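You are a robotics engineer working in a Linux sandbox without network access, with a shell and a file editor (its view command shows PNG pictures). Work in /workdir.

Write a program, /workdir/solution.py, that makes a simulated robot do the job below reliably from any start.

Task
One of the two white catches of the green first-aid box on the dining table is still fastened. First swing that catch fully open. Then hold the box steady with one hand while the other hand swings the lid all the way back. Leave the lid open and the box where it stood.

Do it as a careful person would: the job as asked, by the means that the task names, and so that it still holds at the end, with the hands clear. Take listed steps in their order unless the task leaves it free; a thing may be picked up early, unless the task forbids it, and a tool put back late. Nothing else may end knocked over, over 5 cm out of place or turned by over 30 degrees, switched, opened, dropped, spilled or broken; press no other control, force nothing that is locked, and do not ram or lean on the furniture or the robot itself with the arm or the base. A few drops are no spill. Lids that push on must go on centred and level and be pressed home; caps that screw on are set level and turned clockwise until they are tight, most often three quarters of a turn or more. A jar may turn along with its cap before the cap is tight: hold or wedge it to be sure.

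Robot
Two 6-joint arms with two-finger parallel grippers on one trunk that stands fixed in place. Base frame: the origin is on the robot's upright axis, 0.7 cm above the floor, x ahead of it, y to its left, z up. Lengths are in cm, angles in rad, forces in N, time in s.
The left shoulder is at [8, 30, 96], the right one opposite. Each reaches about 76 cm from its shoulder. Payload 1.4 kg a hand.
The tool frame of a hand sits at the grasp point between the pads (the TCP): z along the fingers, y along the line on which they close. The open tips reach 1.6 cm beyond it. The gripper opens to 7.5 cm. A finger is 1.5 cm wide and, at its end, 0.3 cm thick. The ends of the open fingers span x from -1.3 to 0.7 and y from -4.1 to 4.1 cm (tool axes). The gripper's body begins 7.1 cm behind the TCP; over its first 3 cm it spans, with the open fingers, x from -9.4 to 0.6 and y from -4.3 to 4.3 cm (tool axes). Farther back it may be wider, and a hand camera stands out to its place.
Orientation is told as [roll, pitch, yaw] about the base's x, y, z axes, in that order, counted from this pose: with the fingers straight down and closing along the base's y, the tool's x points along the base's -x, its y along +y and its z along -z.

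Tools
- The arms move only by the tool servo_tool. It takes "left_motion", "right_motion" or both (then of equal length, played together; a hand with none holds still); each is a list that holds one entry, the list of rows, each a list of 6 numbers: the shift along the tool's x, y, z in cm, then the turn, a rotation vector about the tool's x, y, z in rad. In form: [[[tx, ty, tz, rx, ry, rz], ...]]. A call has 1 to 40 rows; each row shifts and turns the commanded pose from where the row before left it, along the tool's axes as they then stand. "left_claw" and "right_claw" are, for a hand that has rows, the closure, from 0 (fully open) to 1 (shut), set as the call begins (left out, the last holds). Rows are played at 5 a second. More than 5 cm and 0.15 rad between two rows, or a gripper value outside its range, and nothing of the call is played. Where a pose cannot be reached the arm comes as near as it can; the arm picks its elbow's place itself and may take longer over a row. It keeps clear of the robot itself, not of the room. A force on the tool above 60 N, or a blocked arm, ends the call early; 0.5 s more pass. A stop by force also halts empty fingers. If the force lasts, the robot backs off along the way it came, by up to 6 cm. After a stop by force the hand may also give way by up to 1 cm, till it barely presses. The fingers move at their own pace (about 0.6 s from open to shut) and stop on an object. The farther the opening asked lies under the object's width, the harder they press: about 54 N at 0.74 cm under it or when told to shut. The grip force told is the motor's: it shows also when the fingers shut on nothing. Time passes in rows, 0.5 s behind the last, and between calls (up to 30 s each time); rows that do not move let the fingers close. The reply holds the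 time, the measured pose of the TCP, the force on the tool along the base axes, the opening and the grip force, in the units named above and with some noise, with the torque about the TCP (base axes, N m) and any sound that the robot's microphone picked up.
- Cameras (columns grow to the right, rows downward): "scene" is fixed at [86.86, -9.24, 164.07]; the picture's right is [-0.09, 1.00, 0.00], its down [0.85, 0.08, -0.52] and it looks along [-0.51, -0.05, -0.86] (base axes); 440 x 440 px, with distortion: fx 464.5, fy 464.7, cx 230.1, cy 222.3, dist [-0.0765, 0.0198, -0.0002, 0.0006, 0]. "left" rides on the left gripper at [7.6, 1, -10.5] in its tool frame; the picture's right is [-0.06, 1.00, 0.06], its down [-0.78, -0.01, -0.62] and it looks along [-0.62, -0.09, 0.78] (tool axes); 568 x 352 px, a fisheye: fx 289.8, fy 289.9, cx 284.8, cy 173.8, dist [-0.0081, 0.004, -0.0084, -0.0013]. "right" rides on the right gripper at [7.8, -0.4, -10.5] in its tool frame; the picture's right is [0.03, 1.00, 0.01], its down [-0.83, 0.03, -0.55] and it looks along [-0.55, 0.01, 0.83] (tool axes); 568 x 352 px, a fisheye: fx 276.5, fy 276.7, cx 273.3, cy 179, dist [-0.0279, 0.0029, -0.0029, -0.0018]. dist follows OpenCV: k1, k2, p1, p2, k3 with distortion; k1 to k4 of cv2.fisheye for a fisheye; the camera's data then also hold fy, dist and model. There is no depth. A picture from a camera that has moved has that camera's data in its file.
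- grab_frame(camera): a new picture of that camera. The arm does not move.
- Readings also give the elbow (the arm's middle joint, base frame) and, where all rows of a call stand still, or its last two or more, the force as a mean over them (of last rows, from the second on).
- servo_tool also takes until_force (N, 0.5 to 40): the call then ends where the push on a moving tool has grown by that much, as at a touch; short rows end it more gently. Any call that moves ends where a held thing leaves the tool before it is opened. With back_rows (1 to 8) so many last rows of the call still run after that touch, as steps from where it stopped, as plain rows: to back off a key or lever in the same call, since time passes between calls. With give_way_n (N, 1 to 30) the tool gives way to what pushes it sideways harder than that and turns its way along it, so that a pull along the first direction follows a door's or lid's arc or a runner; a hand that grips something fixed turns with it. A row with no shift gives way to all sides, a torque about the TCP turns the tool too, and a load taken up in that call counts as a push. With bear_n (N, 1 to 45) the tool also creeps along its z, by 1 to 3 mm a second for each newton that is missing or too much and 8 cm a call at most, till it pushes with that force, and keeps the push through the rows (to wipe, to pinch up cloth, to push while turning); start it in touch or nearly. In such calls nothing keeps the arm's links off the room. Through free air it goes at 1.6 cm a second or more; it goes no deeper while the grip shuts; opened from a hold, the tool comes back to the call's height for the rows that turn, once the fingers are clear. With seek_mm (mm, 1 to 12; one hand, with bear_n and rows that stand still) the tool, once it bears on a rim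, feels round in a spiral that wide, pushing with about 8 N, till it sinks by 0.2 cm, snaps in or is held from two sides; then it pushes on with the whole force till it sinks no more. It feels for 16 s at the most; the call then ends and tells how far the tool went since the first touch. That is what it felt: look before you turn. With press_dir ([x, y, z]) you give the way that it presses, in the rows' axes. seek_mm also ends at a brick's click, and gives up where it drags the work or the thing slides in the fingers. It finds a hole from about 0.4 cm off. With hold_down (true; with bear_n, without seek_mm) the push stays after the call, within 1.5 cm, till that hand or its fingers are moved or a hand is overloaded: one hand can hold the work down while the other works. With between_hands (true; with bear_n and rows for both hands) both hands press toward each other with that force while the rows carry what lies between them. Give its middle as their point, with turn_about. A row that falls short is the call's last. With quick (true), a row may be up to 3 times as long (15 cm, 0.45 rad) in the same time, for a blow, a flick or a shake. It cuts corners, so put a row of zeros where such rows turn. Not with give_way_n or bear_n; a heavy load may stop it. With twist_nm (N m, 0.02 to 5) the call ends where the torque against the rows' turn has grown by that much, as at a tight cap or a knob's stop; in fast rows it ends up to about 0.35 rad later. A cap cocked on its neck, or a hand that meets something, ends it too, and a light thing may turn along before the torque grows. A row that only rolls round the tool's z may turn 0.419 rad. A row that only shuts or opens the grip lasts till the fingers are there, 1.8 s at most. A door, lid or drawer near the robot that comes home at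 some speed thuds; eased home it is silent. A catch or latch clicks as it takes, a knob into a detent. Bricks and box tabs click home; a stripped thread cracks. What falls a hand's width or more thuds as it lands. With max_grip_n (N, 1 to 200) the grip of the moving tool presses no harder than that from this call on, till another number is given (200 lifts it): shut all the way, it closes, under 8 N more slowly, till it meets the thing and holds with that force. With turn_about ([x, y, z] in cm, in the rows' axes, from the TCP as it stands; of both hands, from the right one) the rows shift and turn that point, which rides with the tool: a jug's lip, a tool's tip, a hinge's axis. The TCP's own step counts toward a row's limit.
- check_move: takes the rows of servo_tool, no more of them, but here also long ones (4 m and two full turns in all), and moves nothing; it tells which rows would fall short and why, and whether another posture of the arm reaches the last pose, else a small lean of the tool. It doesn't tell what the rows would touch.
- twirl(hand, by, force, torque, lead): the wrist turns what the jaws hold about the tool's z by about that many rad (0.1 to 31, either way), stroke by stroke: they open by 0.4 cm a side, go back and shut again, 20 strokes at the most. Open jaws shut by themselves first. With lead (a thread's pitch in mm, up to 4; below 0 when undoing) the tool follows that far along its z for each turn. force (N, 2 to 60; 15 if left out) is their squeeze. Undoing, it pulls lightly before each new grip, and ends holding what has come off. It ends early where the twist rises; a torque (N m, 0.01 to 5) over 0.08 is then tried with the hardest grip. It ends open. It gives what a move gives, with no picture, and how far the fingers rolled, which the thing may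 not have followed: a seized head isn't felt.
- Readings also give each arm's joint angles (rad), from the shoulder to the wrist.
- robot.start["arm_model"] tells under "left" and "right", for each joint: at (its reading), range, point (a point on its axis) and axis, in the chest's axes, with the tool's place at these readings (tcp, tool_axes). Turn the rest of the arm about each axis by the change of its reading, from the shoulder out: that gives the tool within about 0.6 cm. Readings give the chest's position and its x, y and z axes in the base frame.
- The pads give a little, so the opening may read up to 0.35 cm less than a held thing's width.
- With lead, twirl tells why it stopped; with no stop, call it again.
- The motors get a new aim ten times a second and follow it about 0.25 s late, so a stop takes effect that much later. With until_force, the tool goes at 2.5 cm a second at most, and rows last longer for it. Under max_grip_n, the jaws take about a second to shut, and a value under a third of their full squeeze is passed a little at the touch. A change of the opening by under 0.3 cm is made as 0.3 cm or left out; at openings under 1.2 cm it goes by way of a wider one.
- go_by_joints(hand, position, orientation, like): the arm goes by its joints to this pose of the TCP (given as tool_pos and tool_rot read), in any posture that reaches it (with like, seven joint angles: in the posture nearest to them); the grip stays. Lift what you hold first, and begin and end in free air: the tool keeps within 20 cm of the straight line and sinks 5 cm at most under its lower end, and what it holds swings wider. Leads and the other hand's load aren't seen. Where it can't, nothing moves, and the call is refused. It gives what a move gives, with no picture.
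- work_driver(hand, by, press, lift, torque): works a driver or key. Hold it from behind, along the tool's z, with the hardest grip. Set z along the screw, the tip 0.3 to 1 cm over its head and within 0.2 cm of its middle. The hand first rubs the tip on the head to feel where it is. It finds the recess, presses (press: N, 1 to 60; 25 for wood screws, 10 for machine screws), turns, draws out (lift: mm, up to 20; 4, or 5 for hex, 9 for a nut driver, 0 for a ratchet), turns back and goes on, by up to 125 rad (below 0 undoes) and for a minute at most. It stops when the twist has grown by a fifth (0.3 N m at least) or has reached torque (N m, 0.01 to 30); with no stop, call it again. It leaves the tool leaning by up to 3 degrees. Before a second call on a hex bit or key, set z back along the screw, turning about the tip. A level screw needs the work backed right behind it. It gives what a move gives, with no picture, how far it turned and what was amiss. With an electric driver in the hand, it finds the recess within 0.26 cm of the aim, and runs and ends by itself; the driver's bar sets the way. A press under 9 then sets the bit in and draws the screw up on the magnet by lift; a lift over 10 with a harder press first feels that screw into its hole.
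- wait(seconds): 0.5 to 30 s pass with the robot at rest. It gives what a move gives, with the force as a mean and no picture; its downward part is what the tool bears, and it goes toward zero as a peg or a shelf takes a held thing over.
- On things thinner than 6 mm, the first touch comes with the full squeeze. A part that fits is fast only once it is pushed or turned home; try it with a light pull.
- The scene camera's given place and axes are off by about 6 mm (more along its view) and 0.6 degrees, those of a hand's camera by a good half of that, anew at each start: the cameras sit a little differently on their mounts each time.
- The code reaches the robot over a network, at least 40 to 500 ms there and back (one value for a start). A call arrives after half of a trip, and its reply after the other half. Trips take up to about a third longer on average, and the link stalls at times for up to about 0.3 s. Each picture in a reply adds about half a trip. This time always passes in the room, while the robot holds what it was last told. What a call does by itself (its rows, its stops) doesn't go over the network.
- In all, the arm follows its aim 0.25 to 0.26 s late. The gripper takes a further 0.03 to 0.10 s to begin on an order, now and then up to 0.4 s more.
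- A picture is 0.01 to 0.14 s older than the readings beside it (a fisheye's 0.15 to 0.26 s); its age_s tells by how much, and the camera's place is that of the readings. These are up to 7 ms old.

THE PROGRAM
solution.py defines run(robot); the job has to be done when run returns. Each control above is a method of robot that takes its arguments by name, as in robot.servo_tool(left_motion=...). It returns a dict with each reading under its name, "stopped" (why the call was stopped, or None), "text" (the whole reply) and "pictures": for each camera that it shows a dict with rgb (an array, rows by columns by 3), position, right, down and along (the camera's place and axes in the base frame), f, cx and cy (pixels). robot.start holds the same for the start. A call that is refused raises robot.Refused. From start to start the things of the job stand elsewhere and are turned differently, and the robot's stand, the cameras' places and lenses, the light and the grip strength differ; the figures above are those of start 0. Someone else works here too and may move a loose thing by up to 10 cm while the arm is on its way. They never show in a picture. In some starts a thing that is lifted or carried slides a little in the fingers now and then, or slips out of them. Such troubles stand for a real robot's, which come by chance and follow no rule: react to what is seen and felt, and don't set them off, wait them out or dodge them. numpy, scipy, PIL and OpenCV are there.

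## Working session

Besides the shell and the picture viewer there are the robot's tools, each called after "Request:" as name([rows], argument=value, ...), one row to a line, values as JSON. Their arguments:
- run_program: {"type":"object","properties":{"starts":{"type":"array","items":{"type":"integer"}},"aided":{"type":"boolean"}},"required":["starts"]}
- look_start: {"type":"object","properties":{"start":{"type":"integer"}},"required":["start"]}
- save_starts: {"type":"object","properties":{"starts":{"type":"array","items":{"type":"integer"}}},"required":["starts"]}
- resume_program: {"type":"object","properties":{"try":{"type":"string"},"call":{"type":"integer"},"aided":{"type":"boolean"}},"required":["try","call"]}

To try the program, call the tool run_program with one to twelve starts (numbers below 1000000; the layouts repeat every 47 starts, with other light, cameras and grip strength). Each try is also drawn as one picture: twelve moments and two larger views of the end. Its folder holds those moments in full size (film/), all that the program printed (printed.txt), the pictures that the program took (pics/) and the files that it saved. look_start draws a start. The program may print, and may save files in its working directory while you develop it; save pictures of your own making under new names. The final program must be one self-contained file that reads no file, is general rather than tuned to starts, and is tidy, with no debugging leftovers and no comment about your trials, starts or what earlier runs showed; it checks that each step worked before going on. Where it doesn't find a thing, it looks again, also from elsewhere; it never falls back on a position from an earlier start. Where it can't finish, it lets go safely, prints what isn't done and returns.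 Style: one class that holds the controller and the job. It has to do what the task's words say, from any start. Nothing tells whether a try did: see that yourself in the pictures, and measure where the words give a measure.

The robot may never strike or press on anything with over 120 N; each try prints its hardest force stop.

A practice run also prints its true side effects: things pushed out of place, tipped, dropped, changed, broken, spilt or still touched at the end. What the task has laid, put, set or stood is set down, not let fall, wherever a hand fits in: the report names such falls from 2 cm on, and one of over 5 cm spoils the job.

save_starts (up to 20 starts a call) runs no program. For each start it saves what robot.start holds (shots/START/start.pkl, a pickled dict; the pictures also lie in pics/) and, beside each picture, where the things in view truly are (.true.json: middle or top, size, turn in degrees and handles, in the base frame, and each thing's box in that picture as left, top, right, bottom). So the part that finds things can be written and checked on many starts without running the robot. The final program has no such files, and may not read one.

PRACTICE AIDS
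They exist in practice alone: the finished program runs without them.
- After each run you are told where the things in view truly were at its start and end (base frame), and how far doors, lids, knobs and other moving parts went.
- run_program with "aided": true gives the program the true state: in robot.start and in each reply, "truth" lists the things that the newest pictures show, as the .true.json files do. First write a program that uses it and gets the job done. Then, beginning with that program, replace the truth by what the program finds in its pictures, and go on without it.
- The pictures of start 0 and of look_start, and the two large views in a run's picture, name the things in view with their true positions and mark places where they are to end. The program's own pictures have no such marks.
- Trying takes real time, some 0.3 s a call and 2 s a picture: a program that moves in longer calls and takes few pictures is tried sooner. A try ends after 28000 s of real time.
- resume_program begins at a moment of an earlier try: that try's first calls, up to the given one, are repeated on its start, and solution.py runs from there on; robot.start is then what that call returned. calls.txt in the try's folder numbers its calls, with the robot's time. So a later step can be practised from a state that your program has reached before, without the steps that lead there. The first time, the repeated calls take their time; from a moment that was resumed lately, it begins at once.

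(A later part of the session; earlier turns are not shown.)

Request:
run_program(starts=[472,474,475,478,483,484,491,495,496,497,500,501])

```text
start 472: the program ran to its end; ended at 202 s after 108 calls; force stops 0; side effects: none; picture: runs/042_start472/film.png
truly, at the start (base frame, cm): first-aid box left catch middle [59.1, 7.1, 82.3], turned to 0.0 degrees (shut 0.0, open 90.0); first-aid box middle [50.1, -0.8, 78.3], turned 173.0 degrees; first-aid box lid middle [50.1, -0.7, 82.6], turned to -0.0 degrees (shut 0.0, open 100.0); first-aid box right catch middle [43.6, 11.8, 79.5], turned to 90.0 degrees (shut 0.0, open 90.0); gauze pack middle [44.7, 4.2, 75.9], turned 171.0 degrees; plaster pack middle [43.8, -3.0, 76.4], turned 176.0 degrees; right charger bay spring contact middle [47.1, 64.1, 84.1], slid to -0.0 (shut 0.0, open 0.3); apple middle [73.6, 18.5, 79.4], turned 162.0 degrees; battery charger middle [46.8, 67.7, 83.3], turned -50.0 degrees; left charger bay spring contact middle [43.3, 68.7, 84.1], slid to -0.0 (shut 0.0, open 0.3); draughts piece middle [77.8, -29.9, 76.5], turned 134.0 degrees; draughts piece middle [77.5, -24.7, 76.5], turned 134.0 degrees; fruit bowl middle [77.7, 17.1, 78.4], turned 162.0 degrees; apple middle [78.7, 12.8, 79.4], turned -138.0 degrees; lemon middle [81.0, 20.1, 79.0], turned -78.0 degrees; draughts piece middle [83.0, -29.7, 76.5], turned 134.0 degrees
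truly, at the end (base frame, cm): first-aid box left catch middle [60.1, 9.5, 79.5], turned to 90.0 degrees (shut 0.0, open 90.0); first-aid box middle [50.6, -0.9, 78.3], turned 172.0 degrees; first-aid box lid middle [49.0, -11.5, 90.6], turned to 100.0 degrees (shut 0.0, open 100.0); first-aid box right catch middle [44.3, 11.8, 79.5], turned to 90.0 degrees (shut 0.0, open 90.0); battery charger middle [46.8, 67.7, 83.3], turned -50.0 degrees; gauze pack middle [45.2, 4.2, 75.9], turned 170.0 degrees; battery tray middle [32.8, 78.2, 82.5], turned -50.0 degrees; plaster pack middle [44.2, -3.0, 76.4], turned 175.0 degrees; bandage roll middle [54.4, -5.9, 77.7]; saline bottle flap middle [54.0, 2.8, 80.7], turned to -0.0 degrees (shut 0.0, open 130.0); saline bottle middle [54.0, 2.7, 77.9], turned 172.0 degrees
truly, parts that move: first-aid box left catch turns from 0 (shut) to 90 (open) degrees: 0 at the start, 0 to 90 on the way, 90 at the end; first-aid box lid turns from 0 (shut) to 100 (open) degrees: -0 at the start, -0 to 100 on the way, 100 at the end; first-aid box right catch turns from 0 (shut) to 90 (open) degrees: 90 at the start, 90 to 90 on the way, 90 at the end; right charger bay spring contact slides from 0 (shut) to 3 (open) mm: -0 at the start, -0 to -0 on the way, -0 at the end; left charger bay spring contact slides from 0 (shut) to 3 (open) mm: -0 at the start, -0 to -0 on the way, -0 at the end; saline bottle flap turns from 0 (shut) to 130 (open) degrees: -0 at the start, -0 to -0 on the way, -0 at the end; saline bottle flap turns from 0 (shut) to 130 (open) degrees: -0 at the start, -0 to -0 on the way, -0 at the end; saline bottle flap turns from 0 (shut) to 130 (open) degrees: -0 at the start, -0 to -0 on the way, -0 at the end
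Done: the catch and the lid are open.

start 474: the program ran to its end; ended at 265 s after 143 calls; force stops 0; side effects: none; picture: runs/042_start474/film.png
truly, at the start (base frame, cm): first-aid box left catch middle [55.5, 21.4, 82.6], turned to 0.0 degrees (shut 0.0, open 90.0); first-aid box middle [49.4, 11.1, 78.7], turned -169.0 degrees; first-aid box lid middle [49.4, 11.2, 82.9], turned to -0.0 degrees (shut 0.0, open 100.0); first-aid box right catch middle [39.3, 21.0, 79.9], turned to 90.0 degrees (shut 0.0, open 90.0); plaster pack middle [44.1, 7.0, 76.8], turned -166.0 degrees; apple middle [73.2, 26.6, 79.8], turned 173.0 degrees; apple middle [74.2, 34.2, 79.7], turned 113.0 degrees; fruit bowl middle [75.9, 30.2, 78.8], turned 113.0 degrees; lemon middle [80.2, 29.6, 79.3], turned -127.0 degrees
truly, at the end (base frame, cm): first-aid box left catch middle [55.1, 24.0, 79.9], turned to 90.0 degrees (shut 0.0, open 90.0); first-aid box middle [49.6, 11.0, 78.7], turned -169.0 degrees; first-aid box lid middle [51.7, 0.5, 90.9], turned to 100.0 degrees (shut 0.0, open 100.0); first-aid box right catch middle [39.4, 20.9, 79.9], turned to 90.0 degrees (shut 0.0, open 90.0); saline bottle flap middle [51.6, 15.7, 81.1], turned to -0.0 degrees (shut 0.0, open 130.0); gauze pack middle [42.8, 14.1, 76.2], turned -171.0 degrees; saline bottle flap middle [54.8, 16.3, 81.1], turned to -0.0 degrees (shut 0.0, open 130.0); saline bottle middle [51.6, 15.5, 78.2], turned -169.0 degrees; saline bottle middle [54.9, 16.2, 78.2], turned -169.0 degrees; saline bottle flap middle [58.1, 17.0, 81.1], turned to -0.0 degrees (shut 0.0, open 130.0); saline bottle middle [58.1, 16.8, 78.2], turned -169.0 degrees; plaster pack middle [44.3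, 6.9, 76.8], turned -166.0 degrees; bandage roll middle [54.8, 7.6, 78.1]; apple middle [74.2, 34.2, 79.7], turned 113.0 degrees; bandage roll middle [59.3, 8.5, 78.1]; apple middle [73.2, 26.6, 79.8], turned 173.0 degrees
truly, parts that move: first-aid box left catch turns from 0 (shut) to 90 (open) degrees: 0 at the start, 0 to 90 on the way, 90 at the end; first-aid box lid turns from 0 (shut) to 100 (open) degrees: -0 at the start, -0 to 100 on the way, 100 at the end; first-aid box right catch turns from 0 (shut) to 90 (open) degrees: 90 at the start, 90 to 90 on the way, 90 at the end; corn flake dispenser knob turns from 0 (shut) to 360 (open) degrees: -0 at the start, -0 to -0 on the way, -0 at the end; saline bottle flap turns from 0 (shut) to 130 (open) degrees: -0 at the start, -0 to -0 on the way, -0 at the end; saline bottle flap turns from 0 (shut) to 130 (open) degrees: -0 at the start, -0 to -0 on the way, -0 at the end; saline bottle flap turns from 0 (shut) to 130 (open) degrees: -0 at the start, -0 to -0 on the way, -0 at the end; saline bottle flap turns from 0 (shut) to 130 (open) degrees: -0 at the start, -0 to -0 on the way, -0 at the end
Done: the catch and the lid are open.

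start 475: the program ran to its end; ended at 191 s after 102 calls; force stops 0; side effects: none; picture: runs/042_start475/film.png
truly, at the start (base frame, cm): first-aid box left catch middle [57.3, 3.3, 82.5], turned to 0.0 degrees (shut 0.0, open 90.0); first-aid box middle [46.7, -2.1, 78.6], turned 159.0 degrees; first-aid box lid middle [46.7, -2.1, 82.8], turned to -0.0 degrees (shut 0.0, open 100.0); first-aid box right catch middle [43.4, 11.6, 79.8], turned to 90.0 degrees (shut 0.0, open 90.0); bandage roll middle [49.2, -7.8, 78.0]; gauze pack middle [42.6, 4.0, 76.1], turned 157.0 degrees; plaster pack middle [40.0, -2.8, 76.7], turned 162.0 degrees; apple middle [73.0, 18.6, 79.6], turned 112.0 degrees; apple middle [71.9, 11.1, 79.6], turned 172.0 degrees; right charger bay spring contact middle [44.9, 67.4, 84.3], slid to -0.0 (shut 0.0, open 0.3); draughts piece middle [77.3, -24.6, 76.7], turned 127.0 degrees; fruit bowl middle [74.6, 14.5, 78.7], turned 112.0 degrees; draughts piece middle [77.7, -19.4, 76.7], turned 127.0 degrees; battery charger middle [44.5, 71.0, 83.6], turned -49.0 degrees; lemon middle [79.0, 13.9, 79.2], turned -128.0 degrees; draughts piece middle [82.1, -30.2, 76.7], turned 127.0 degrees
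truly, at the end (base frame, cm): first-aid box left catch middle [58.1, 6.0, 79.8], turned to 90.0 degrees (shut 0.0, open 90.0); first-aid box middle [46.5, -2.1, 78.6], turned 159.0 degrees; first-aid box lid middle [42.7, -12.1, 90.8], turned to 100.0 degrees (shut 0.0, open 100.0); first-aid box right catch middle [43.2, 11.7, 79.8], turned to 90.0 degrees (shut 0.0, open 90.0); battery charger middle [44.5, 71.0, 83.6], turned -49.0 degrees; bandage roll middle [49.1, -7.7, 78.0]; bandage roll middle [53.4, -9.4, 78.0]; gauze pack middle [42.4, 4.1, 76.1], turned 157.0 degrees; plaster pack middle [39.8, -2.7, 76.7], turned 162.0 degrees; rechargeable battery middle [33.6, 77.6, 83.2], turned -49.0 degrees; rechargeable battery middle [32.3, 79.2, 83.2], turned -49.0 degrees; saline bottle flap middle [50.7, 0.8, 81.1], turned to -0.0 degrees (shut 0.0, open 130.0); rechargeable battery middle [31.0, 80.7, 83.2], turned -49.0 degrees; saline bottle middle [50.7, 0.6, 78.2], turned 159.0 degrees; battery tray middle [30.4, 81.3, 82.8], turned -49.0 degrees; saline bottle flap middle [53.8, -0.4, 81.1], turned to -0.0 degrees (shut 0.0, open 130.0)
truly, parts that move: first-aid box left catch turns from 0 (shut) to 90 (open) degrees: 0 at the start, 0 to 90 on the way, 90 at the end; first-aid box lid turns from 0 (shut) to 100 (open) degrees: -0 at the start, -0 to 100 on the way, 100 at the end; first-aid box right catch turns from 0 (shut) to 90 (open) degrees: 90 at the start, 90 to 90 on the way, 90 at the end; right charger bay spring contact slides from 0 (shut) to 3 (open) mm: -0 at the start, -0 to -0 on the way, -0 at the end; saline bottle flap turns from 0 (shut) to 130 (open) degrees: -0 at the start, -0 to -0 on the way, -0 at the end; saline bottle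 flap turns from 0 (shut) to 130 (open) degrees: -0 at the start, -0 to -0 on the way, -0 at the end; saline bottle flap turns from 0 (shut) to 130 (open) degrees: -0 at the start, -0 to -0 on the way, -0 at the end; saline bottle flap turns from 0 (shut) to 130 (open) degrees: -0 at the start, -0 to -0 on the way, -0 at the end
Done: the catch and the lid are open.

start 478: the program ran to its end; ended at 422 s after 227 calls; force stops 0; side effects: none; picture: runs/042_start478/film.png
truly, at the start (base frame, cm): first-aid box left catch middle [62.7, -4.1, 82.5], turned to 0.0 degrees (shut 0.0, open 90.0); first-aid box middle [54.7, 4.8, 78.5], turned 84.0 degrees; first-aid box lid middle [54.7, 4.8, 82.7], turned to -0.0 degrees (shut 0.0, open 100.0); bandage roll middle [49.4, -3.8, 77.9]; apple middle [71.7, 25.6, 79.6], turned 174.0 degrees; apple middle [72.6, 33.2, 79.6], turned 114.0 degrees; first-aid box right catch middle [67.1, 11.6, 79.7], turned to 90.0 degrees (shut 0.0, open 90.0); fruit bowl middle [74.3, 29.1, 78.6], turned 114.0 degrees; lemon middle [78.7, 28.7, 79.2], turned -126.0 degrees; draughts piece middle [78.2, -17.7, 76.7], turned 161.0 degrees; draughts piece middle [80.9, -22.2, 76.7], turned 161.0 degrees
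truly, at the end (base frame, cm): first-aid box left catch middle [64.7, -4.3, 79.7], turned to 90.0 degrees (shut 0.0, open 90.0); first-aid box middle [54.0, 4.9, 78.5], turned 84.0 degrees; first-aid box lid middle [43.3, 6.1, 90.7], turned to 100.0 degrees (shut 0.0, open 100.0); plaster pack middle [51.6, 11.3, 76.7], turned 87.0 degrees; bandage roll middle [48.6, -3.6, 77.9]; apple middle [72.6, 33.2, 79.6], turned 114.0 degrees; gauze pack middle [58.9, 10.5, 76.0], turned 82.0 degrees; apple middle [71.7, 25.6, 79.6], turned 174.0 degrees; saline bottle flap middle [57.1, -4.9, 81.1], turned to -0.0 degrees (shut 0.0, open 130.0); saline bottle middle [56.9, -4.9, 78.1], turned 84.0 degrees; bandage roll middle [49.1, 1.0, 77.9]; fruit bowl middle [74.3, 29.1, 78.6], turned 114.0 degrees; first-aid box right catch middle [66.4, 11.6, 79.7], turned to 90.0 degrees (shut 0.0, open 90.0)
truly, parts that move: first-aid box left catch turns from 0 (shut) to 90 (open) degrees: 0 at the start, 0 to 90 on the way, 90 at the end; first-aid box lid turns from 0 (shut) to 100 (open) degrees: -0 at the start, -0 to 100 on the way, 100 at the end; first-aid box right catch turns from 0 (shut) to 90 (open) degrees: 90 at the start, 90 to 90 on the way, 90 at the end; saline bottle flap turns from 0 (shut) to 130 (open) degrees: -0 at the start, -0 to -0 on the way, -0 at the end; saline bottle flap turns from 0 (shut) to 130 (open) degrees: -0 at the start, -0 to -0 on the way, -0 at the end; saline bottle flap turns from 0 (shut) to 130 (open) degrees: -0 at the start, -0 to -0 on the way, -0 at the end; saline bottle flap turns from 0 (shut) to 130 (open) degrees: -0 at the start, -0 to -0 on the way, -0 at the end; saline bottle flap turns from 0 (shut) to 130 (open)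 degrees: -0 at the start, -0 to -0 on the way, -0 at the end
Letting go to look again: stopped in row 9 (right hand): the arm was blocked (hand on something outside); the commanded pose is now the measured one.
Done: the catch and the lid are open.

start 483: the program ran to its end; ended at 196 s after 115 calls; force stops 0; side effects: none; picture: runs/042_start483/film.png
truly, at the start (base frame, cm): first-aid box left catch middle [62.6, 7.7, 82.0], turned to 0.0 degrees (shut 0.0, open 90.0); first-aid box middle [54.9, -1.5, 78.0], turned -178.0 degrees; first-aid box lid middle [54.9, -1.4, 82.2], turned to -0.0 degrees (shut 0.0, open 100.0); first-aid box right catch middle [46.5, 9.9, 79.2], turned to 90.0 degrees (shut 0.0, open 90.0); plaster pack middle [49.0, -4.7, 76.1], turned -175.0 degrees; apple middle [74.4, 22.3, 79.1], turned 134.0 degrees; fruit bowl middle [78.7, 23.3, 78.1], turned 74.0 degrees; apple middle [79.9, 27.6, 79.1], turned 74.0 degrees; draughts piece middle [80.7, -20.6, 76.2], turned 150.0 degrees; lemon middle [81.8, 20.2, 78.7], turned -166.0 degrees; draughts piece middle [82.4, -25.6, 76.2], turned 150.0 degrees
truly, at the end (base frame, cm): first-aid box left catch middle [62.4, 10.4, 79.2], turned to 90.0 degrees (shut 0.0, open 90.0); first-aid box middle [54.8, -1.6, 78.0], turned -178.0 degrees; first-aid box lid middle [55.2, -12.3, 90.2], turned to 100.0 degrees (shut 0.0, open 100.0); first-aid box right catch middle [46.4, 9.8, 79.2], turned to 90.0 degrees (shut 0.0, open 90.0); plaster pack middle [48.9, -4.8, 76.1], turned -175.0 degrees; battery charger middle [43.8, 77.1, 83.0], turned -47.0 degrees; gauze pack middle [48.7, 2.5, 75.5], turned -180.0 degrees; saline bottle flap middle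 [57.6, 2.7, 80.8], turned to -0.0 degrees (shut 0.0, open 130.0); bandage roll middle [59.5, -5.8, 77.4]
truly, parts that move: first-aid box left catch turns from 0 (shut) to 90 (open) degrees: 0 at the start, 0 to 90 on the way, 90 at the end; first-aid box lid turns from 0 (shut) to 100 (open) degrees: -0 at the start, -0 to 100 on the way, 100 at the end; first-aid box right catch turns from 0 (shut) to 90 (open) degrees: 90 at the start, 90 to 90 on the way, 90 at the end; corn flake dispenser knob turns from 0 (shut) to 360 (open) degrees: -0 at the start, -0 to -0 on the way, -0 at the end; saline bottle flap turns from 0 (shut) to 130 (open) degrees: -0 at the start, -0 to -0 on the way, -0 at the end; saline bottle flap turns from 0 (shut) to 130 (open) degrees: -0 at the start, -0 to -0 on the way, -0 at the end; saline bottle flap turns from 0 (shut) to 130 (open) degrees: -0 at the start, -0 to -0 on the way, -0 at the end; saline bottle flap turns from 0 (shut) to 130 (open) degrees: -0 at the start, -0 to -0 on the way, -0 at the end
Done: the catch and the lid are open.

start 484: the program ran to its end; ended at 198 s after 89 calls; force stops 0; side effects: none; picture: runs/042_start484/film.png
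truly, at the start (base frame, cm): first-aid box left catch middle [45.6, -9.7, 82.1], turned to 0.0 degrees (shut 0.0, open 90.0); first-aid box middle [47.2, 2.2, 78.1], turned 34.0 degrees; first-aid box lid middle [47.2, 2.1, 82.3], turned to -0.0 degrees (shut 0.0, open 100.0); plaster pack middle [50.5, 8.0, 76.2], turned 37.0 degrees; bandage roll middle [41.0, 3.3, 77.5]; bandage roll middle [37.2, 0.7, 77.5]; first-aid box right catch middle [60.3, -3.0, 79.3], turned to 90.0 degrees (shut 0.0, open 90.0); right charger bay spring contact middle [42.2, 66.6, 83.8], slid to -0.0 (shut 0.0, open 0.3); apple middle [74.9, 21.3, 79.2], turned 170.0 degrees; apple middle [76.2, 28.9, 79.1], turned 110.0 degrees; fruit bowl middle [77.7, 24.7, 78.2], turned 110.0 degrees; battery charger middle [41.6, 70.2, 83.1], turned -44.0 degrees; lemon middle [82.0, 24.0, 78.8], turned -130.0 degrees
truly, at the end (base frame, cm): first-aid box left catch middle [46.7, -11.7, 79.3], turned to 90.0 degrees (shut 0.0, open 90.0); first-aid box middle [46.8, 2.5, 78.1], turned 34.0 degrees; first-aid box lid middle [40.8, 11.4, 90.3], turned to 100.0 degrees (shut 0.0, open 100.0); battery charger middle [41.6, 70.2, 83.1], turned -44.0 degrees; saline bottle flap middle [41.3, -6.3, 80.6], turned to -0.0 degrees (shut 0.0, open 130.0); saline bottle middle [41.2, -6.2, 77.7], turned 34.0 degrees; saline bottle flap middle [44.0, -4.4, 80.6], turned to -0.0 degrees (shut 0.0, open 130.0); plaster pack middle [50.1, 8.3, 76.2], turned 37.0 degrees; saline bottle middle [44.0, -4.3, 77.7], turned 34.0 degrees; bandage roll middle [40.7, 3.6, 77.5]; saline bottle flap middle [46.8, -2.6, 80.6], turned to -0.0 degrees (shut 0.0, open 130.0); rechargeable battery middle [27.3, 78.6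, 82.7], turned -44.0 degrees; bandage roll middle [36.9, 1.1, 77.5]; saline bottle middle [46.7, -2.4, 77.7], turned 34.0 degrees; battery tray middle [26.6, 79.2, 82.3], turned -44.0 degrees
truly, parts that move: first-aid box left catch turns from 0 (shut) to 90 (open) degrees: 0 at the start, 0 to 90 on the way, 90 at the end; first-aid box lid turns from 0 (shut) to 100 (open) degrees: -0 at the start, -0 to 100 on the way, 100 at the end; first-aid box right catch turns from 0 (shut) to 90 (open) degrees: 90 at the start, 90 to 90 on the way, 90 at the end; right charger bay spring contact slides from 0 (shut) to 3 (open) mm: -0 at the start, -0 to -0 on the way, -0 at the end; saline bottle flap turns from 0 (shut) to 130 (open) degrees: -0 at the start, -0 to -0 on the way, -0 at the end; saline bottle flap turns from 0 (shut) to 130 (open) degrees: -0 at the start, -0 to -0 on the way, -0 at the end; saline bottle flap turns from 0 (shut) to 130 (open) degrees: -0 at the start, -0 to -0 on the way, -0 at the end; saline bottle flap turns from 0 (shut) to 130 (open) degrees: -0 at the start, -0 to -0 on the way, -0 at the end
Done: the catch and the lid are open.

start 491: the program ran to its end; ended at 210 s after 102 calls; force stops 0; side effects: none; picture: runs/042_start491/film.png
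truly, at the start (base frame, cm): first-aid box left catch middle [54.8, -1.8, 82.0], turned to 0.0 degrees (shut 0.0, open 90.0); first-aid box middle [54.7, 10.2, 78.1], turned 42.0 degrees; first-aid box lid middle [54.8, 10.2, 82.3], turned to -0.0 degrees (shut 0.0, open 100.0); bandage roll middle [45.1, 7.4, 77.5]; apple middle [72.1, 35.1, 79.1], turned -179.0 degrees; first-aid box right catch middle [68.5, 7.0, 79.3], turned to 90.0 degrees (shut 0.0, open 90.0); fruit bowl middle [76.5, 35.2, 78.2], turned -179.0 degrees; apple middle [78.8, 31.5, 79.1], turned -119.0 degrees; lemon middle [78.6, 39.1, 78.7], turned -59.0 degrees
truly, at the end (base frame, cm): first-aid box left catch middle [56.3, -3.8, 79.3], turned to 90.0 degrees (shut 0.0, open 90.0); first-aid box middle [54.4, 10.2, 78.1], turned 42.0 degrees; first-aid box lid middle [47.1, 18.2, 90.3], turned to 100.0 degrees (shut 0.0, open 100.0); bandage roll middle [48.1, 10.5, 77.5]; plaster pack middle [56.8, 16.5, 76.1], turned 45.0 degrees; bandage roll middle [44.7, 7.4, 77.5]; apple middle [72.1, 35.1, 79.1], turned -179.0 degrees; saline bottle flap middle [55.0, 5.2, 80.5], turned to -0.0 degrees (shut 0.0, open 130.0); saline bottle flap middle [52.6, 3.0, 80.5], turned to -0.0 degrees (shut 0.0, open 130.0); saline bottle middle [54.9, 5.3, 77.6], turned 42.0 degrees; gauze pack middle [61.7, 11.2, 75.6], turned 40.0 degrees; saline bottle flap middle [50.1, 0.8, 80.5], turned to -0.0 degrees (shut 0.0, open 130.0); saline bottle middle [52.5, 3.1, 77.6], turned 42.0 degrees; saline bottle middle [50.0, 0.9, 77.6], turned 42.0 degrees
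truly, parts that move: first-aid box left catch turns from 0 (shut) to 90 (open) degrees: 0 at the start, 0 to 90 on the way, 90 at the end; first-aid box lid turns from 0 (shut) to 100 (open) degrees: -0 at the start, -0 to 100 on the way, 100 at the end; first-aid box right catch turns from 0 (shut) to 90 (open) degrees: 90 at the start, 90 to 90 on the way, 90 at the end; saline bottle flap turns from 0 (shut) to 130 (open) degrees: -0 at the start, -0 to -0 on the way, -0 at the end; saline bottle flap turns from 0 (shut) to 130 (open) degrees: -0 at the start, -0 to -0 on the way, -0 at the end; saline bottle flap turns from 0 (shut) to 130 (open) degrees: -0 at the start, -0 to -0 on the way, -0 at the end; saline bottle flap turns from 0 (shut) to 130 (open) degrees: -0 at the start, -0 to -0 on the way, -0 at the end; saline bottle flap turns from 0 (shut) to 130 (open) degrees: -0 at the start, -0 to -0 on the way, -0 at the end
Done: the catch and the lid are open.

start 495: the program ran to its end; ended at 307 s after 175 calls; force stops 0; side effects: none; picture: runs/042_start495/film.png
truly, at the start (base frame, cm): first-aid box left catch middle [55.3, -5.2, 82.0], turned to 0.0 degrees (shut 0.0, open 90.0); first-aid box middle [53.0, 6.6, 78.0], turned 53.0 degrees; first-aid box lid middle [53.1, 6.6, 82.2], turned to -0.0 degrees (shut 0.0, open 100.0); bandage roll middle [44.1, 2.0, 77.4]; apple middle [75.1, 26.8, 79.1], turned 146.0 degrees; first-aid box right catch middle [67.1, 6.0, 79.2], turned to 90.0 degrees (shut 0.0, open 90.0); battery charger middle [40.5, 69.9, 83.0], turned -43.0 degrees; apple middle [78.5, 19.9, 79.1], turned -154.0 degrees; fruit bowl middle [78.8, 24.3, 78.1], turned 146.0 degrees; lemon middle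 [82.7, 26.3, 78.7], turned -94.0 degrees
truly, at the end (base frame, cm): first-aid box left catch middle [57.4, -6.5, 79.2], turned to 90.0 degrees (shut 0.0, open 90.0); first-aid box middle [52.8, 6.9, 78.0], turned 54.0 degrees; first-aid box lid middle [44.1, 13.2, 90.2], turned to 100.0 degrees (shut 0.0, open 100.0); battery charger middle [40.5, 69.9, 83.0], turned -43.0 degrees; plaster pack middle [53.9, 13.5, 76.2], turned 57.0 degrees; bandage roll middle [46.6, 5.9, 77.4]; saline bottle flap middle [50.5, -3.3, 80.5], turned to -0.0 degrees (shut 0.0, open 130.0); bandage roll middle [43.9, 2.2, 77.4]; saline bottle middle [50.4, -3.2, 77.6], turned 54.0 degrees; gauze pack middle [59.8, 9.1, 75.5], turned 52.0 degrees; saline bottle flap middle [54.4, 2.0, 80.5], turned to -0.0 degrees (shut 0.0, open 130.0); saline bottle flap middle [52.4, -0.6, 80.5], turned to -0.0 degrees (shut 0.0, open 130.0)
truly, parts that move: first-aid box left catch turns from 0 (shut) to 90 (open) degrees: 0 at the start, 0 to 90 on the way, 90 at the end; first-aid box lid turns from 0 (shut) to 100 (open) degrees: -0 at the start, -0 to 100 on the way, 100 at the end; first-aid box right catch turns from 0 (shut) to 90 (open) degrees: 90 at the start, 90 to 90 on the way, 90 at the end; saline bottle flap turns from 0 (shut) to 130 (open) degrees: -0 at the start, -0 to -0 on the way, -0 at the end; saline bottle flap turns from 0 (shut) to 130 (open) degrees: -0 at the start, -0 to -0 on the way, -0 at the end; saline bottle flap turns from 0 (shut) to 130 (open) degrees: -0 at the start, -0 to -0 on the way, -0 at the end; saline bottle flap turns from 0 (shut) to 130 (open) degrees: -0 at the start, -0 to -0 on the way, -0 at the end; saline bottle flap turns from 0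 (shut) to 130 (open) degrees: -0 at the start, -0 to -0 on the way, -0 at the end
Letting go to look again: the right hand does not get to its place.
Done: the catch and the lid are open.

start 496: the program ran to its end; ended at 236 s after 111 calls; force stops 0; side effects: none; picture: runs/042_start496/film.png
truly, at the start (base frame, cm): first-aid box left catch middle [65.8, -5.2, 81.8], turned to 0.0 degrees (shut 0.0, open 90.0); first-aid box middle [53.8, -4.9, 77.9], turned 131.0 degrees; first-aid box lid middle [53.9, -4.9, 82.1], turned to -0.0 degrees (shut 0.0, open 100.0); first-aid box right catch middle [57.4, 8.7, 79.1], turned to 90.0 degrees (shut 0.0, open 90.0); plaster pack middle [47.6, -2.3, 76.0], turned 134.0 degrees; gauze pack middle [53.2, 2.4, 75.4], turned 129.0 degrees; right charger bay spring contact middle [49.9, 68.6, 83.6], slid to -0.0 (shut 0.0, open 0.3); left charger bay spring contact middle [45.9, 73.1, 83.6], slid to -0.0 (shut 0.0, open 0.3); battery charger middle [49.5, 72.3, 82.9], turned -48.0 degrees; draughts piece middle [81.3, -20.7, 76.0], turned 121.0 degrees
truly, at the end (base frame, cm): first-aid box left catch middle [67.6, -3.6, 79.1], turned to 90.0 degrees (shut 0.0, open 90.0); first-aid box middle [53.5, -5.0, 77.9], turned 130.0 degrees; first-aid box lid middle [45.3, -12.0, 90.1], turned to 100.0 degrees (shut 0.0, open 100.0); bandage roll middle [56.0, -14.8, 77.3]; bandage roll middle [53.0, -11.3, 77.3]; battery charger middle [49.5, 72.3, 82.9], turned -48.0 degrees; first-aid box right catch middle [57.3, 8.6, 79.1], turned to 90.0 degrees (shut 0.0, open 90.0); plaster pack middle [47.4, -2.4, 76.0], turned 133.0 degrees; saline bottle flap middle [62.8, -9.6, 80.0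], turned to -0.0 degrees (shut 0.0, open 130.0); saline bottle flap middle [60.7, -7.1, 80.0], turned to -0.0 degrees (shut 0.0, open 130.0); saline bottle middle [62.7, -9.7, 77.3], turned 130.0 degrees; saline bottle flap middle [58.6, -4.6, 80.0], turned to -0.0 degrees (shut 0.0, open 130.0); saline bottle middle [60.6, -7.2, 77.3], turned 130.0 degrees
truly, parts that move: first-aid box left catch turns from 0 (shut) to 90 (open) degrees: 0 at the start, 0 to 90 on the way, 90 at the end; first-aid box lid turns from 0 (shut) to 100 (open) degrees: -0 at the start, -0 to 100 on the way, 100 at the end; first-aid box right catch turns from 0 (shut) to 90 (open) degrees: 90 at the start, 90 to 90 on the way, 90 at the end; right charger bay spring contact slides from 0 (shut) to 3 (open) mm: -0 at the start, -0 to -0 on the way, -0 at the end; left charger bay spring contact slides from 0 (shut) to 3 (open) mm: -0 at the start, -0 to -0 on the way, -0 at the end; saline bottle flap turns from 0 (shut) to 130 (open) degrees: -0 at the start, -0 to -0 on the way, -0 at the end; saline bottle flap turns from 0 (shut) to 130 (open) degrees: -0 at the start, -0 to -0 on the way, -0 at the end; saline bottle flap turns from 0 (shut) to 130 (open) degrees: -0 at the start, -0 to -0 on the way, -0 at the end
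Done: the catch and the lid are open.

start 497: the program ran to its end; ended at 196 s after 109 calls; force stops 0; side effects: none; picture: runs/042_start497/film.png
truly, at the start (base frame, cm): first-aid box left catch middle [47.7, -9.6, 82.4], turned to 0.0 degrees (shut 0.0, open 90.0); first-aid box middle [59.5, -11.8, 78.5], turned -59.0 degrees; first-aid box lid middle [59.5, -11.8, 82.7], turned to -0.0 degrees (shut 0.0, open 100.0); first-aid box right catch middle [53.7, -24.7, 79.7], turned to 90.0 degrees (shut 0.0, open 90.0); right charger bay spring contact middle [46.0, 59.9, 84.2], slid to -0.0 (shut 0.0, open 0.3); battery charger middle [45.7, 63.5, 83.5], turned -50.0 degrees; draughts piece middle [76.5, -29.6, 76.6], turned 124.0 degrees; draughts piece middle [77.1, -24.4, 76.6], turned 124.0 degrees; apple middle [77.6, 14.4, 79.5], turned 167.0 degrees; draughts piece middle [81.0, -35.4, 76.6], turned 124.0 degrees; draughts piece middle [81.7, -30.2, 76.6], turned 124.0 degrees; draughts piece middle [82.3, -25.0, 76.6], turned 124.0 degrees
truly, at the end (base frame, cm): first-aid box left catch middle [45.9, -10.9, 79.7], turned to 90.0 degrees (shut 0.0, open 90.0); first-aid box middle [60.0, -11.6, 78.5], turned -58.0 degrees; first-aid box lid middle [69.1, -6.0, 90.7], turned to 100.0 degrees (shut 0.0, open 100.0); first-aid box right catch middle [54.3, -24.5, 79.7], turned to 90.0 degrees (shut 0.0, open 90.0); saline bottle flap middle [54.9, -11.3, 80.8], turned to -0.0 degrees (shut 0.0, open 130.0); gauze pack middle [59.5, -19.0, 76.0], turned -60.0 degrees; saline bottle flap middle [53.2, -8.5, 80.8], turned to -0.0 degrees (shut 0.0, open 130.0); saline bottle middle [55.1, -11.2, 78.0], turned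 -58.0 degrees; saline bottle middle [53.3, -8.4, 78.0], turned -58.0 degrees; saline bottle flap middle [51.5, -5.7, 80.8], turned to -0.0 degrees (shut 0.0, open 130.0); saline bottle middle [51.6, -5.6, 78.0], turned -58.0 degrees; plaster pack middle [65.6, -15.2, 76.7], turned -55.0 degrees
truly, parts that move: first-aid box left catch turns from 0 (shut) to 90 (open) degrees: 0 at the start, 0 to 90 on the way, 90 at the end; first-aid box lid turns from 0 (shut) to 100 (open) degrees: -0 at the start, -0 to 100 on the way, 100 at the end; first-aid box right catch turns from 0 (shut) to 90 (open) degrees: 90 at the start, 90 to 90 on the way, 90 at the end; right charger bay spring contact slides from 0 (shut) to 3 (open) mm: -0 at the start, -0 to -0 on the way, -0 at the end; saline bottle flap turns from 0 (shut) to 130 (open) degrees: -0 at the start, -0 to -0 on the way, -0 at the end; saline bottle flap turns from 0 (shut) to 130 (open) degrees: -0 at the start, -0 to -0 on the way, -0 at the end; saline bottle flap turns from 0 (shut) to 130 (open) degrees: -0 at the start, -0 to -0 on the way, -0 at the end; saline bottle flap turns from 0 (shut) to 130 (open) degrees: -0 at the start, -0 to -0 on the way, -0 at the end
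Done: the catch and the lid are open.

start 500: the program ran to its end; ended at 183 s after 101 calls; force stops 0; side effects: none; picture: runs/042_start500/film.png
truly, at the start (base frame, cm): first-aid box left catch middle [44.3, -3.5, 83.4], turned to 0.0 degrees (shut 0.0, open 90.0); first-aid box middle [56.1, -5.4, 79.4], turned -57.0 degrees; first-aid box lid middle [56.0, -5.5, 83.7], turned to -0.0 degrees (shut 0.0, open 100.0); first-aid box right catch middle [50.6, -18.5, 80.6], turned to 90.0 degrees (shut 0.0, open 90.0); saline bottle flap middle [47.5, 0.3, 81.9], turned to -0.0 degrees (shut 0.0, open 130.0); battery charger middle [39.6, 66.7, 84.4], turned -45.0 degrees; apple middle [75.7, 13.4, 80.5], turned -171.0 degrees; draughts piece middle [81.7, -25.3, 77.6], turned 135.0 degrees; draughts piece middle [81.3, -20.1, 77.6], turned 135.0 degrees; lemon middle [81.6, 18.3, 80.1], turned -51.0 degrees; fruit bowl middle [80.1, 14.2, 79.5], turned -171.0 degrees
truly, at the end (base frame, cm): first-aid box left catch middle [42.3, -4.9, 80.6], turned to 90.0 degrees (shut 0.0, open 90.0); first-aid box middle [56.4, -5.2, 79.4], turned -57.0 degrees; first-aid box lid middle [65.4, 0.7, 91.7], turned to 100.0 degrees (shut 0.0, open 100.0); first-aid box right catch middle [51.1, -18.3, 80.6], turned to 90.0 degrees (shut 0.0, open 90.0); gauze pack middle [56.2, -12.6, 76.9], turned -59.0 degrees; saline bottle flap middle [51.4, -5.1, 81.9], turned to -0.0 degrees (shut 0.0, open 130.0); saline bottle middle [51.5, -5.0, 79.0], turned -57.0 degrees; saline bottle flap middle [49.5, -2.3, 81.9], turned to -0.0 degrees (shut 0.0, open 130.0); saline bottle middle [49.7, -2.2, 79.0], turned -57.0 degrees; saline bottle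 flap middle [47.7, 0.4, 81.9], turned to -0.0 degrees (shut 0.0, open 130.0); bandage roll middle [55.1, 4.8, 78.8]; saline bottle middle [47.9, 0.5, 79.0], turned -57.0 degrees; plaster pack middle [62.2, -8.6, 77.5], turned -54.0 degrees
truly, parts that move: first-aid box left catch turns from 0 (shut) to 90 (open) degrees: 0 at the start, 0 to 90 on the way, 90 at the end; first-aid box lid turns from 0 (shut) to 100 (open) degrees: -0 at the start, -0 to 100 on the way, 100 at the end; first-aid box right catch turns from 0 (shut) to 90 (open) degrees: 90 at the start, 90 to 90 on the way, 90 at the end; saline bottle flap turns from 0 (shut) to 130 (open) degrees: -0 at the start, -0 to -0 on the way, -0 at the end; saline bottle flap turns from 0 (shut) to 130 (open) degrees: -0 at the start, -0 to -0 on the way, -0 at the end; saline bottle flap turns from 0 (shut) to 130 (open) degrees: -0 at the start, -0 to -0 on the way, -0 at the end; saline bottle flap turns from 0 (shut) to 130 (open) degrees: -0 at the start, -0 to -0 on the way, -0 at the end; saline bottle flap turns from 0 (shut) to 130 (open) degrees: -0 at the start, -0 to -0 on the way, -0 at the end
Done: the catch and the lid are open.

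start 501: the program ran to its end; ended at 182 s after 95 calls; force stops 0; side effects: none; picture: runs/042_start501/film.png
truly, at the start (base frame, cm): first-aid box left catch middle [32.5, -4.5, 82.3], turned to 0.0 degrees (shut 0.0, open 90.0); first-aid box middle [43.8, -0.4, 78.4], turned -28.0 degrees; first-aid box lid middle [43.8, -0.5, 82.6], turned to -0.0 degrees (shut 0.0, open 100.0); first-aid box right catch middle [45.3, -14.5, 79.5], turned to 90.0 degrees (shut 0.0, open 90.0); apple middle [66.8, 35.3, 79.4], turned 142.0 degrees; saline bottle middle [36.5, -1.0, 77.8], turned -28.0 degrees; apple middle [69.6, 28.2, 79.4], turned -158.0 degrees; fruit bowl middle [70.3, 32.5, 78.5], turned 142.0 degrees; plaster pack middle [50.5, -0.6, 76.6], turned -25.0 degrees; lemon middle [74.3, 34.2, 79.0], turned -98.0 degrees; draughts piece middle [79.3, -16.3, 76.5], turned 131.0 degrees
truly, at the end (base frame, cm): first-aid box left catch middle [31.4, -6.5, 79.5], turned to 90.0 degrees (shut 0.0, open 90.0); first-aid box middle [43.9, 0.1, 78.4], turned -28.0 degrees; first-aid box lid middle [49.0, 9.6, 90.6], turned to 100.0 degrees (shut 0.0, open 100.0); first-aid box right catch middle [45.5, -14.0, 79.5], turned to 90.0 degrees (shut 0.0, open 90.0); bandage roll middle [38.0, 8.2, 77.8]; apple middle [66.8, 35.3, 79.4], turned 142.0 degrees; bandage roll middle [42.0, 6.0, 77.8]; gauze pack middle [47.2, -6.6, 75.8], turned -30.0 degrees; saline bottle flap middle [39.4, -2.3, 80.5], turned to -0.0 degrees (shut 0.0, open 130.0); battery charger middle [37.1, 76.8, 83.4], turned -45.0 degrees; apple middle [69.6, 28.2, 79.4], turned -158.0 degrees; saline bottle flap middle [36.5, -0.7, 80.5], turned to -0.0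 degrees (shut 0.0, open 130.0); saline bottle middle [39.5, -2.1, 77.8], turned -28.0 degrees; fruit bowl middle [70.3, 32.5, 78.5], turned 142.0 degrees; saline bottle flap middle [33.6, 0.8, 80.5], turned to -0.0 degrees (shut 0.0, open 130.0); saline bottle middle [33.6, 1.0, 77.8], turned -28.0 degrees
truly, parts that move: first-aid box left catch turns from 0 (shut) to 90 (open) degrees: 0 at the start, 0 to 90 on the way, 90 at the end; first-aid box lid turns from 0 (shut) to 100 (open) degrees: -0 at the start, -0 to 100 on the way, 100 at the end; first-aid box right catch turns from 0 (shut) to 90 (open) degrees: 90 at the start, 90 to 90 on the way, 90 at the end; saline bottle flap turns from 0 (shut) to 130 (open) degrees: -0 at the start, -0 to -0 on the way, -0 at the end; saline bottle flap turns from 0 (shut) to 130 (open) degrees: -0 at the start, -0 to -0 on the way, -0 at the end; saline bottle flap turns from 0 (shut) to 130 (open) degrees: -0 at the start, -0 to -0 on the way, -0 at the end; saline bottle flap turns from 0 (shut) to 130 (open) degrees: -0 at the start, -0 to -0 on the way, -0 at the end; saline bottle flap turns from 0 (shut) to 130 (open) degrees: -0 at the start, -0 to -0 on the way, -0 at the end
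Done: the catch and the lid are open.
```

View /workdir/runs/042_start478/film.png

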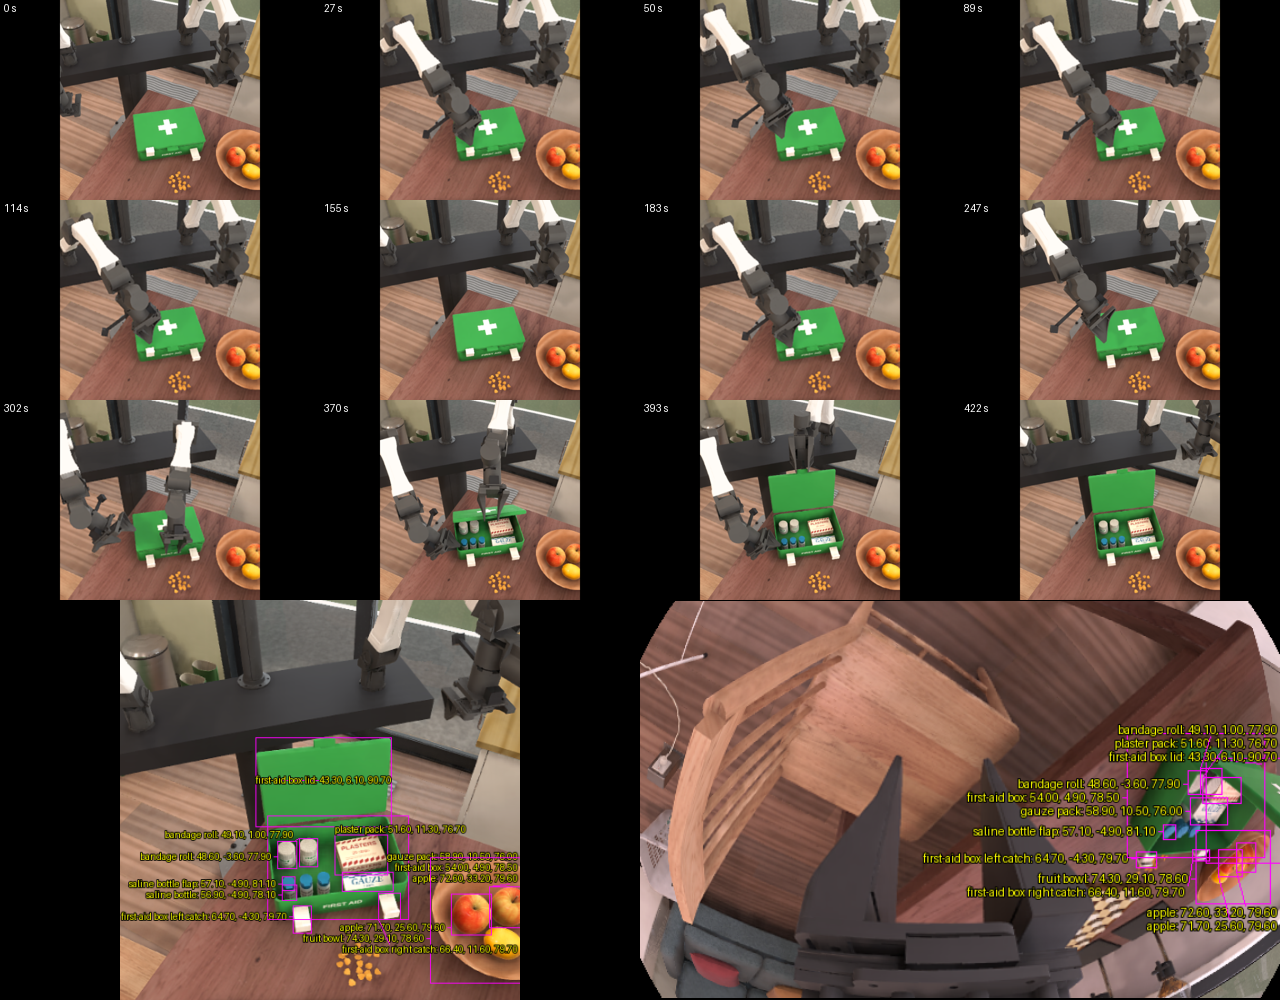

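```bash
cd /workdir && md5sum solution.py && cp solution.py solution_042.py.bak && for s in 478 495; do ls runs/042_start$s/pics | grep png | sed 's/.png//; s/_scene/S/; s/_left/L/; s/_right/R/' | tr '\n' ' '; echo; done
```

```text
eb8369a0f4cf65ac4889ebe61a6d0a9f  solution.py
000L 000R 000S 001S 004S 005R 009R 018R 021R 023R 039R 043R 049R 058R 064R 080R 084R 090R 094R 104R 116S 119S 120R 124R 131R 133R 147R 159R 166R 178R 179S 182S 184S 185L 192L 200L 205S 206R 212R 221R 223S 224L 226S 230R 236R 243R 248S 250S 252S 254S 258S 262S 
000L 000R 000S 001S 004S 005R 016R 026R 036R 045R 055R 065R 070S 073S 074R 080R 089R 093R 097R 110R 118R 128R 129S 133S 136S 137L 144L 148L 156L 160L 165S 166R 169R 171S 172L 174S 181R 184R 190S 192S 194S 196S 200S 204S 
```

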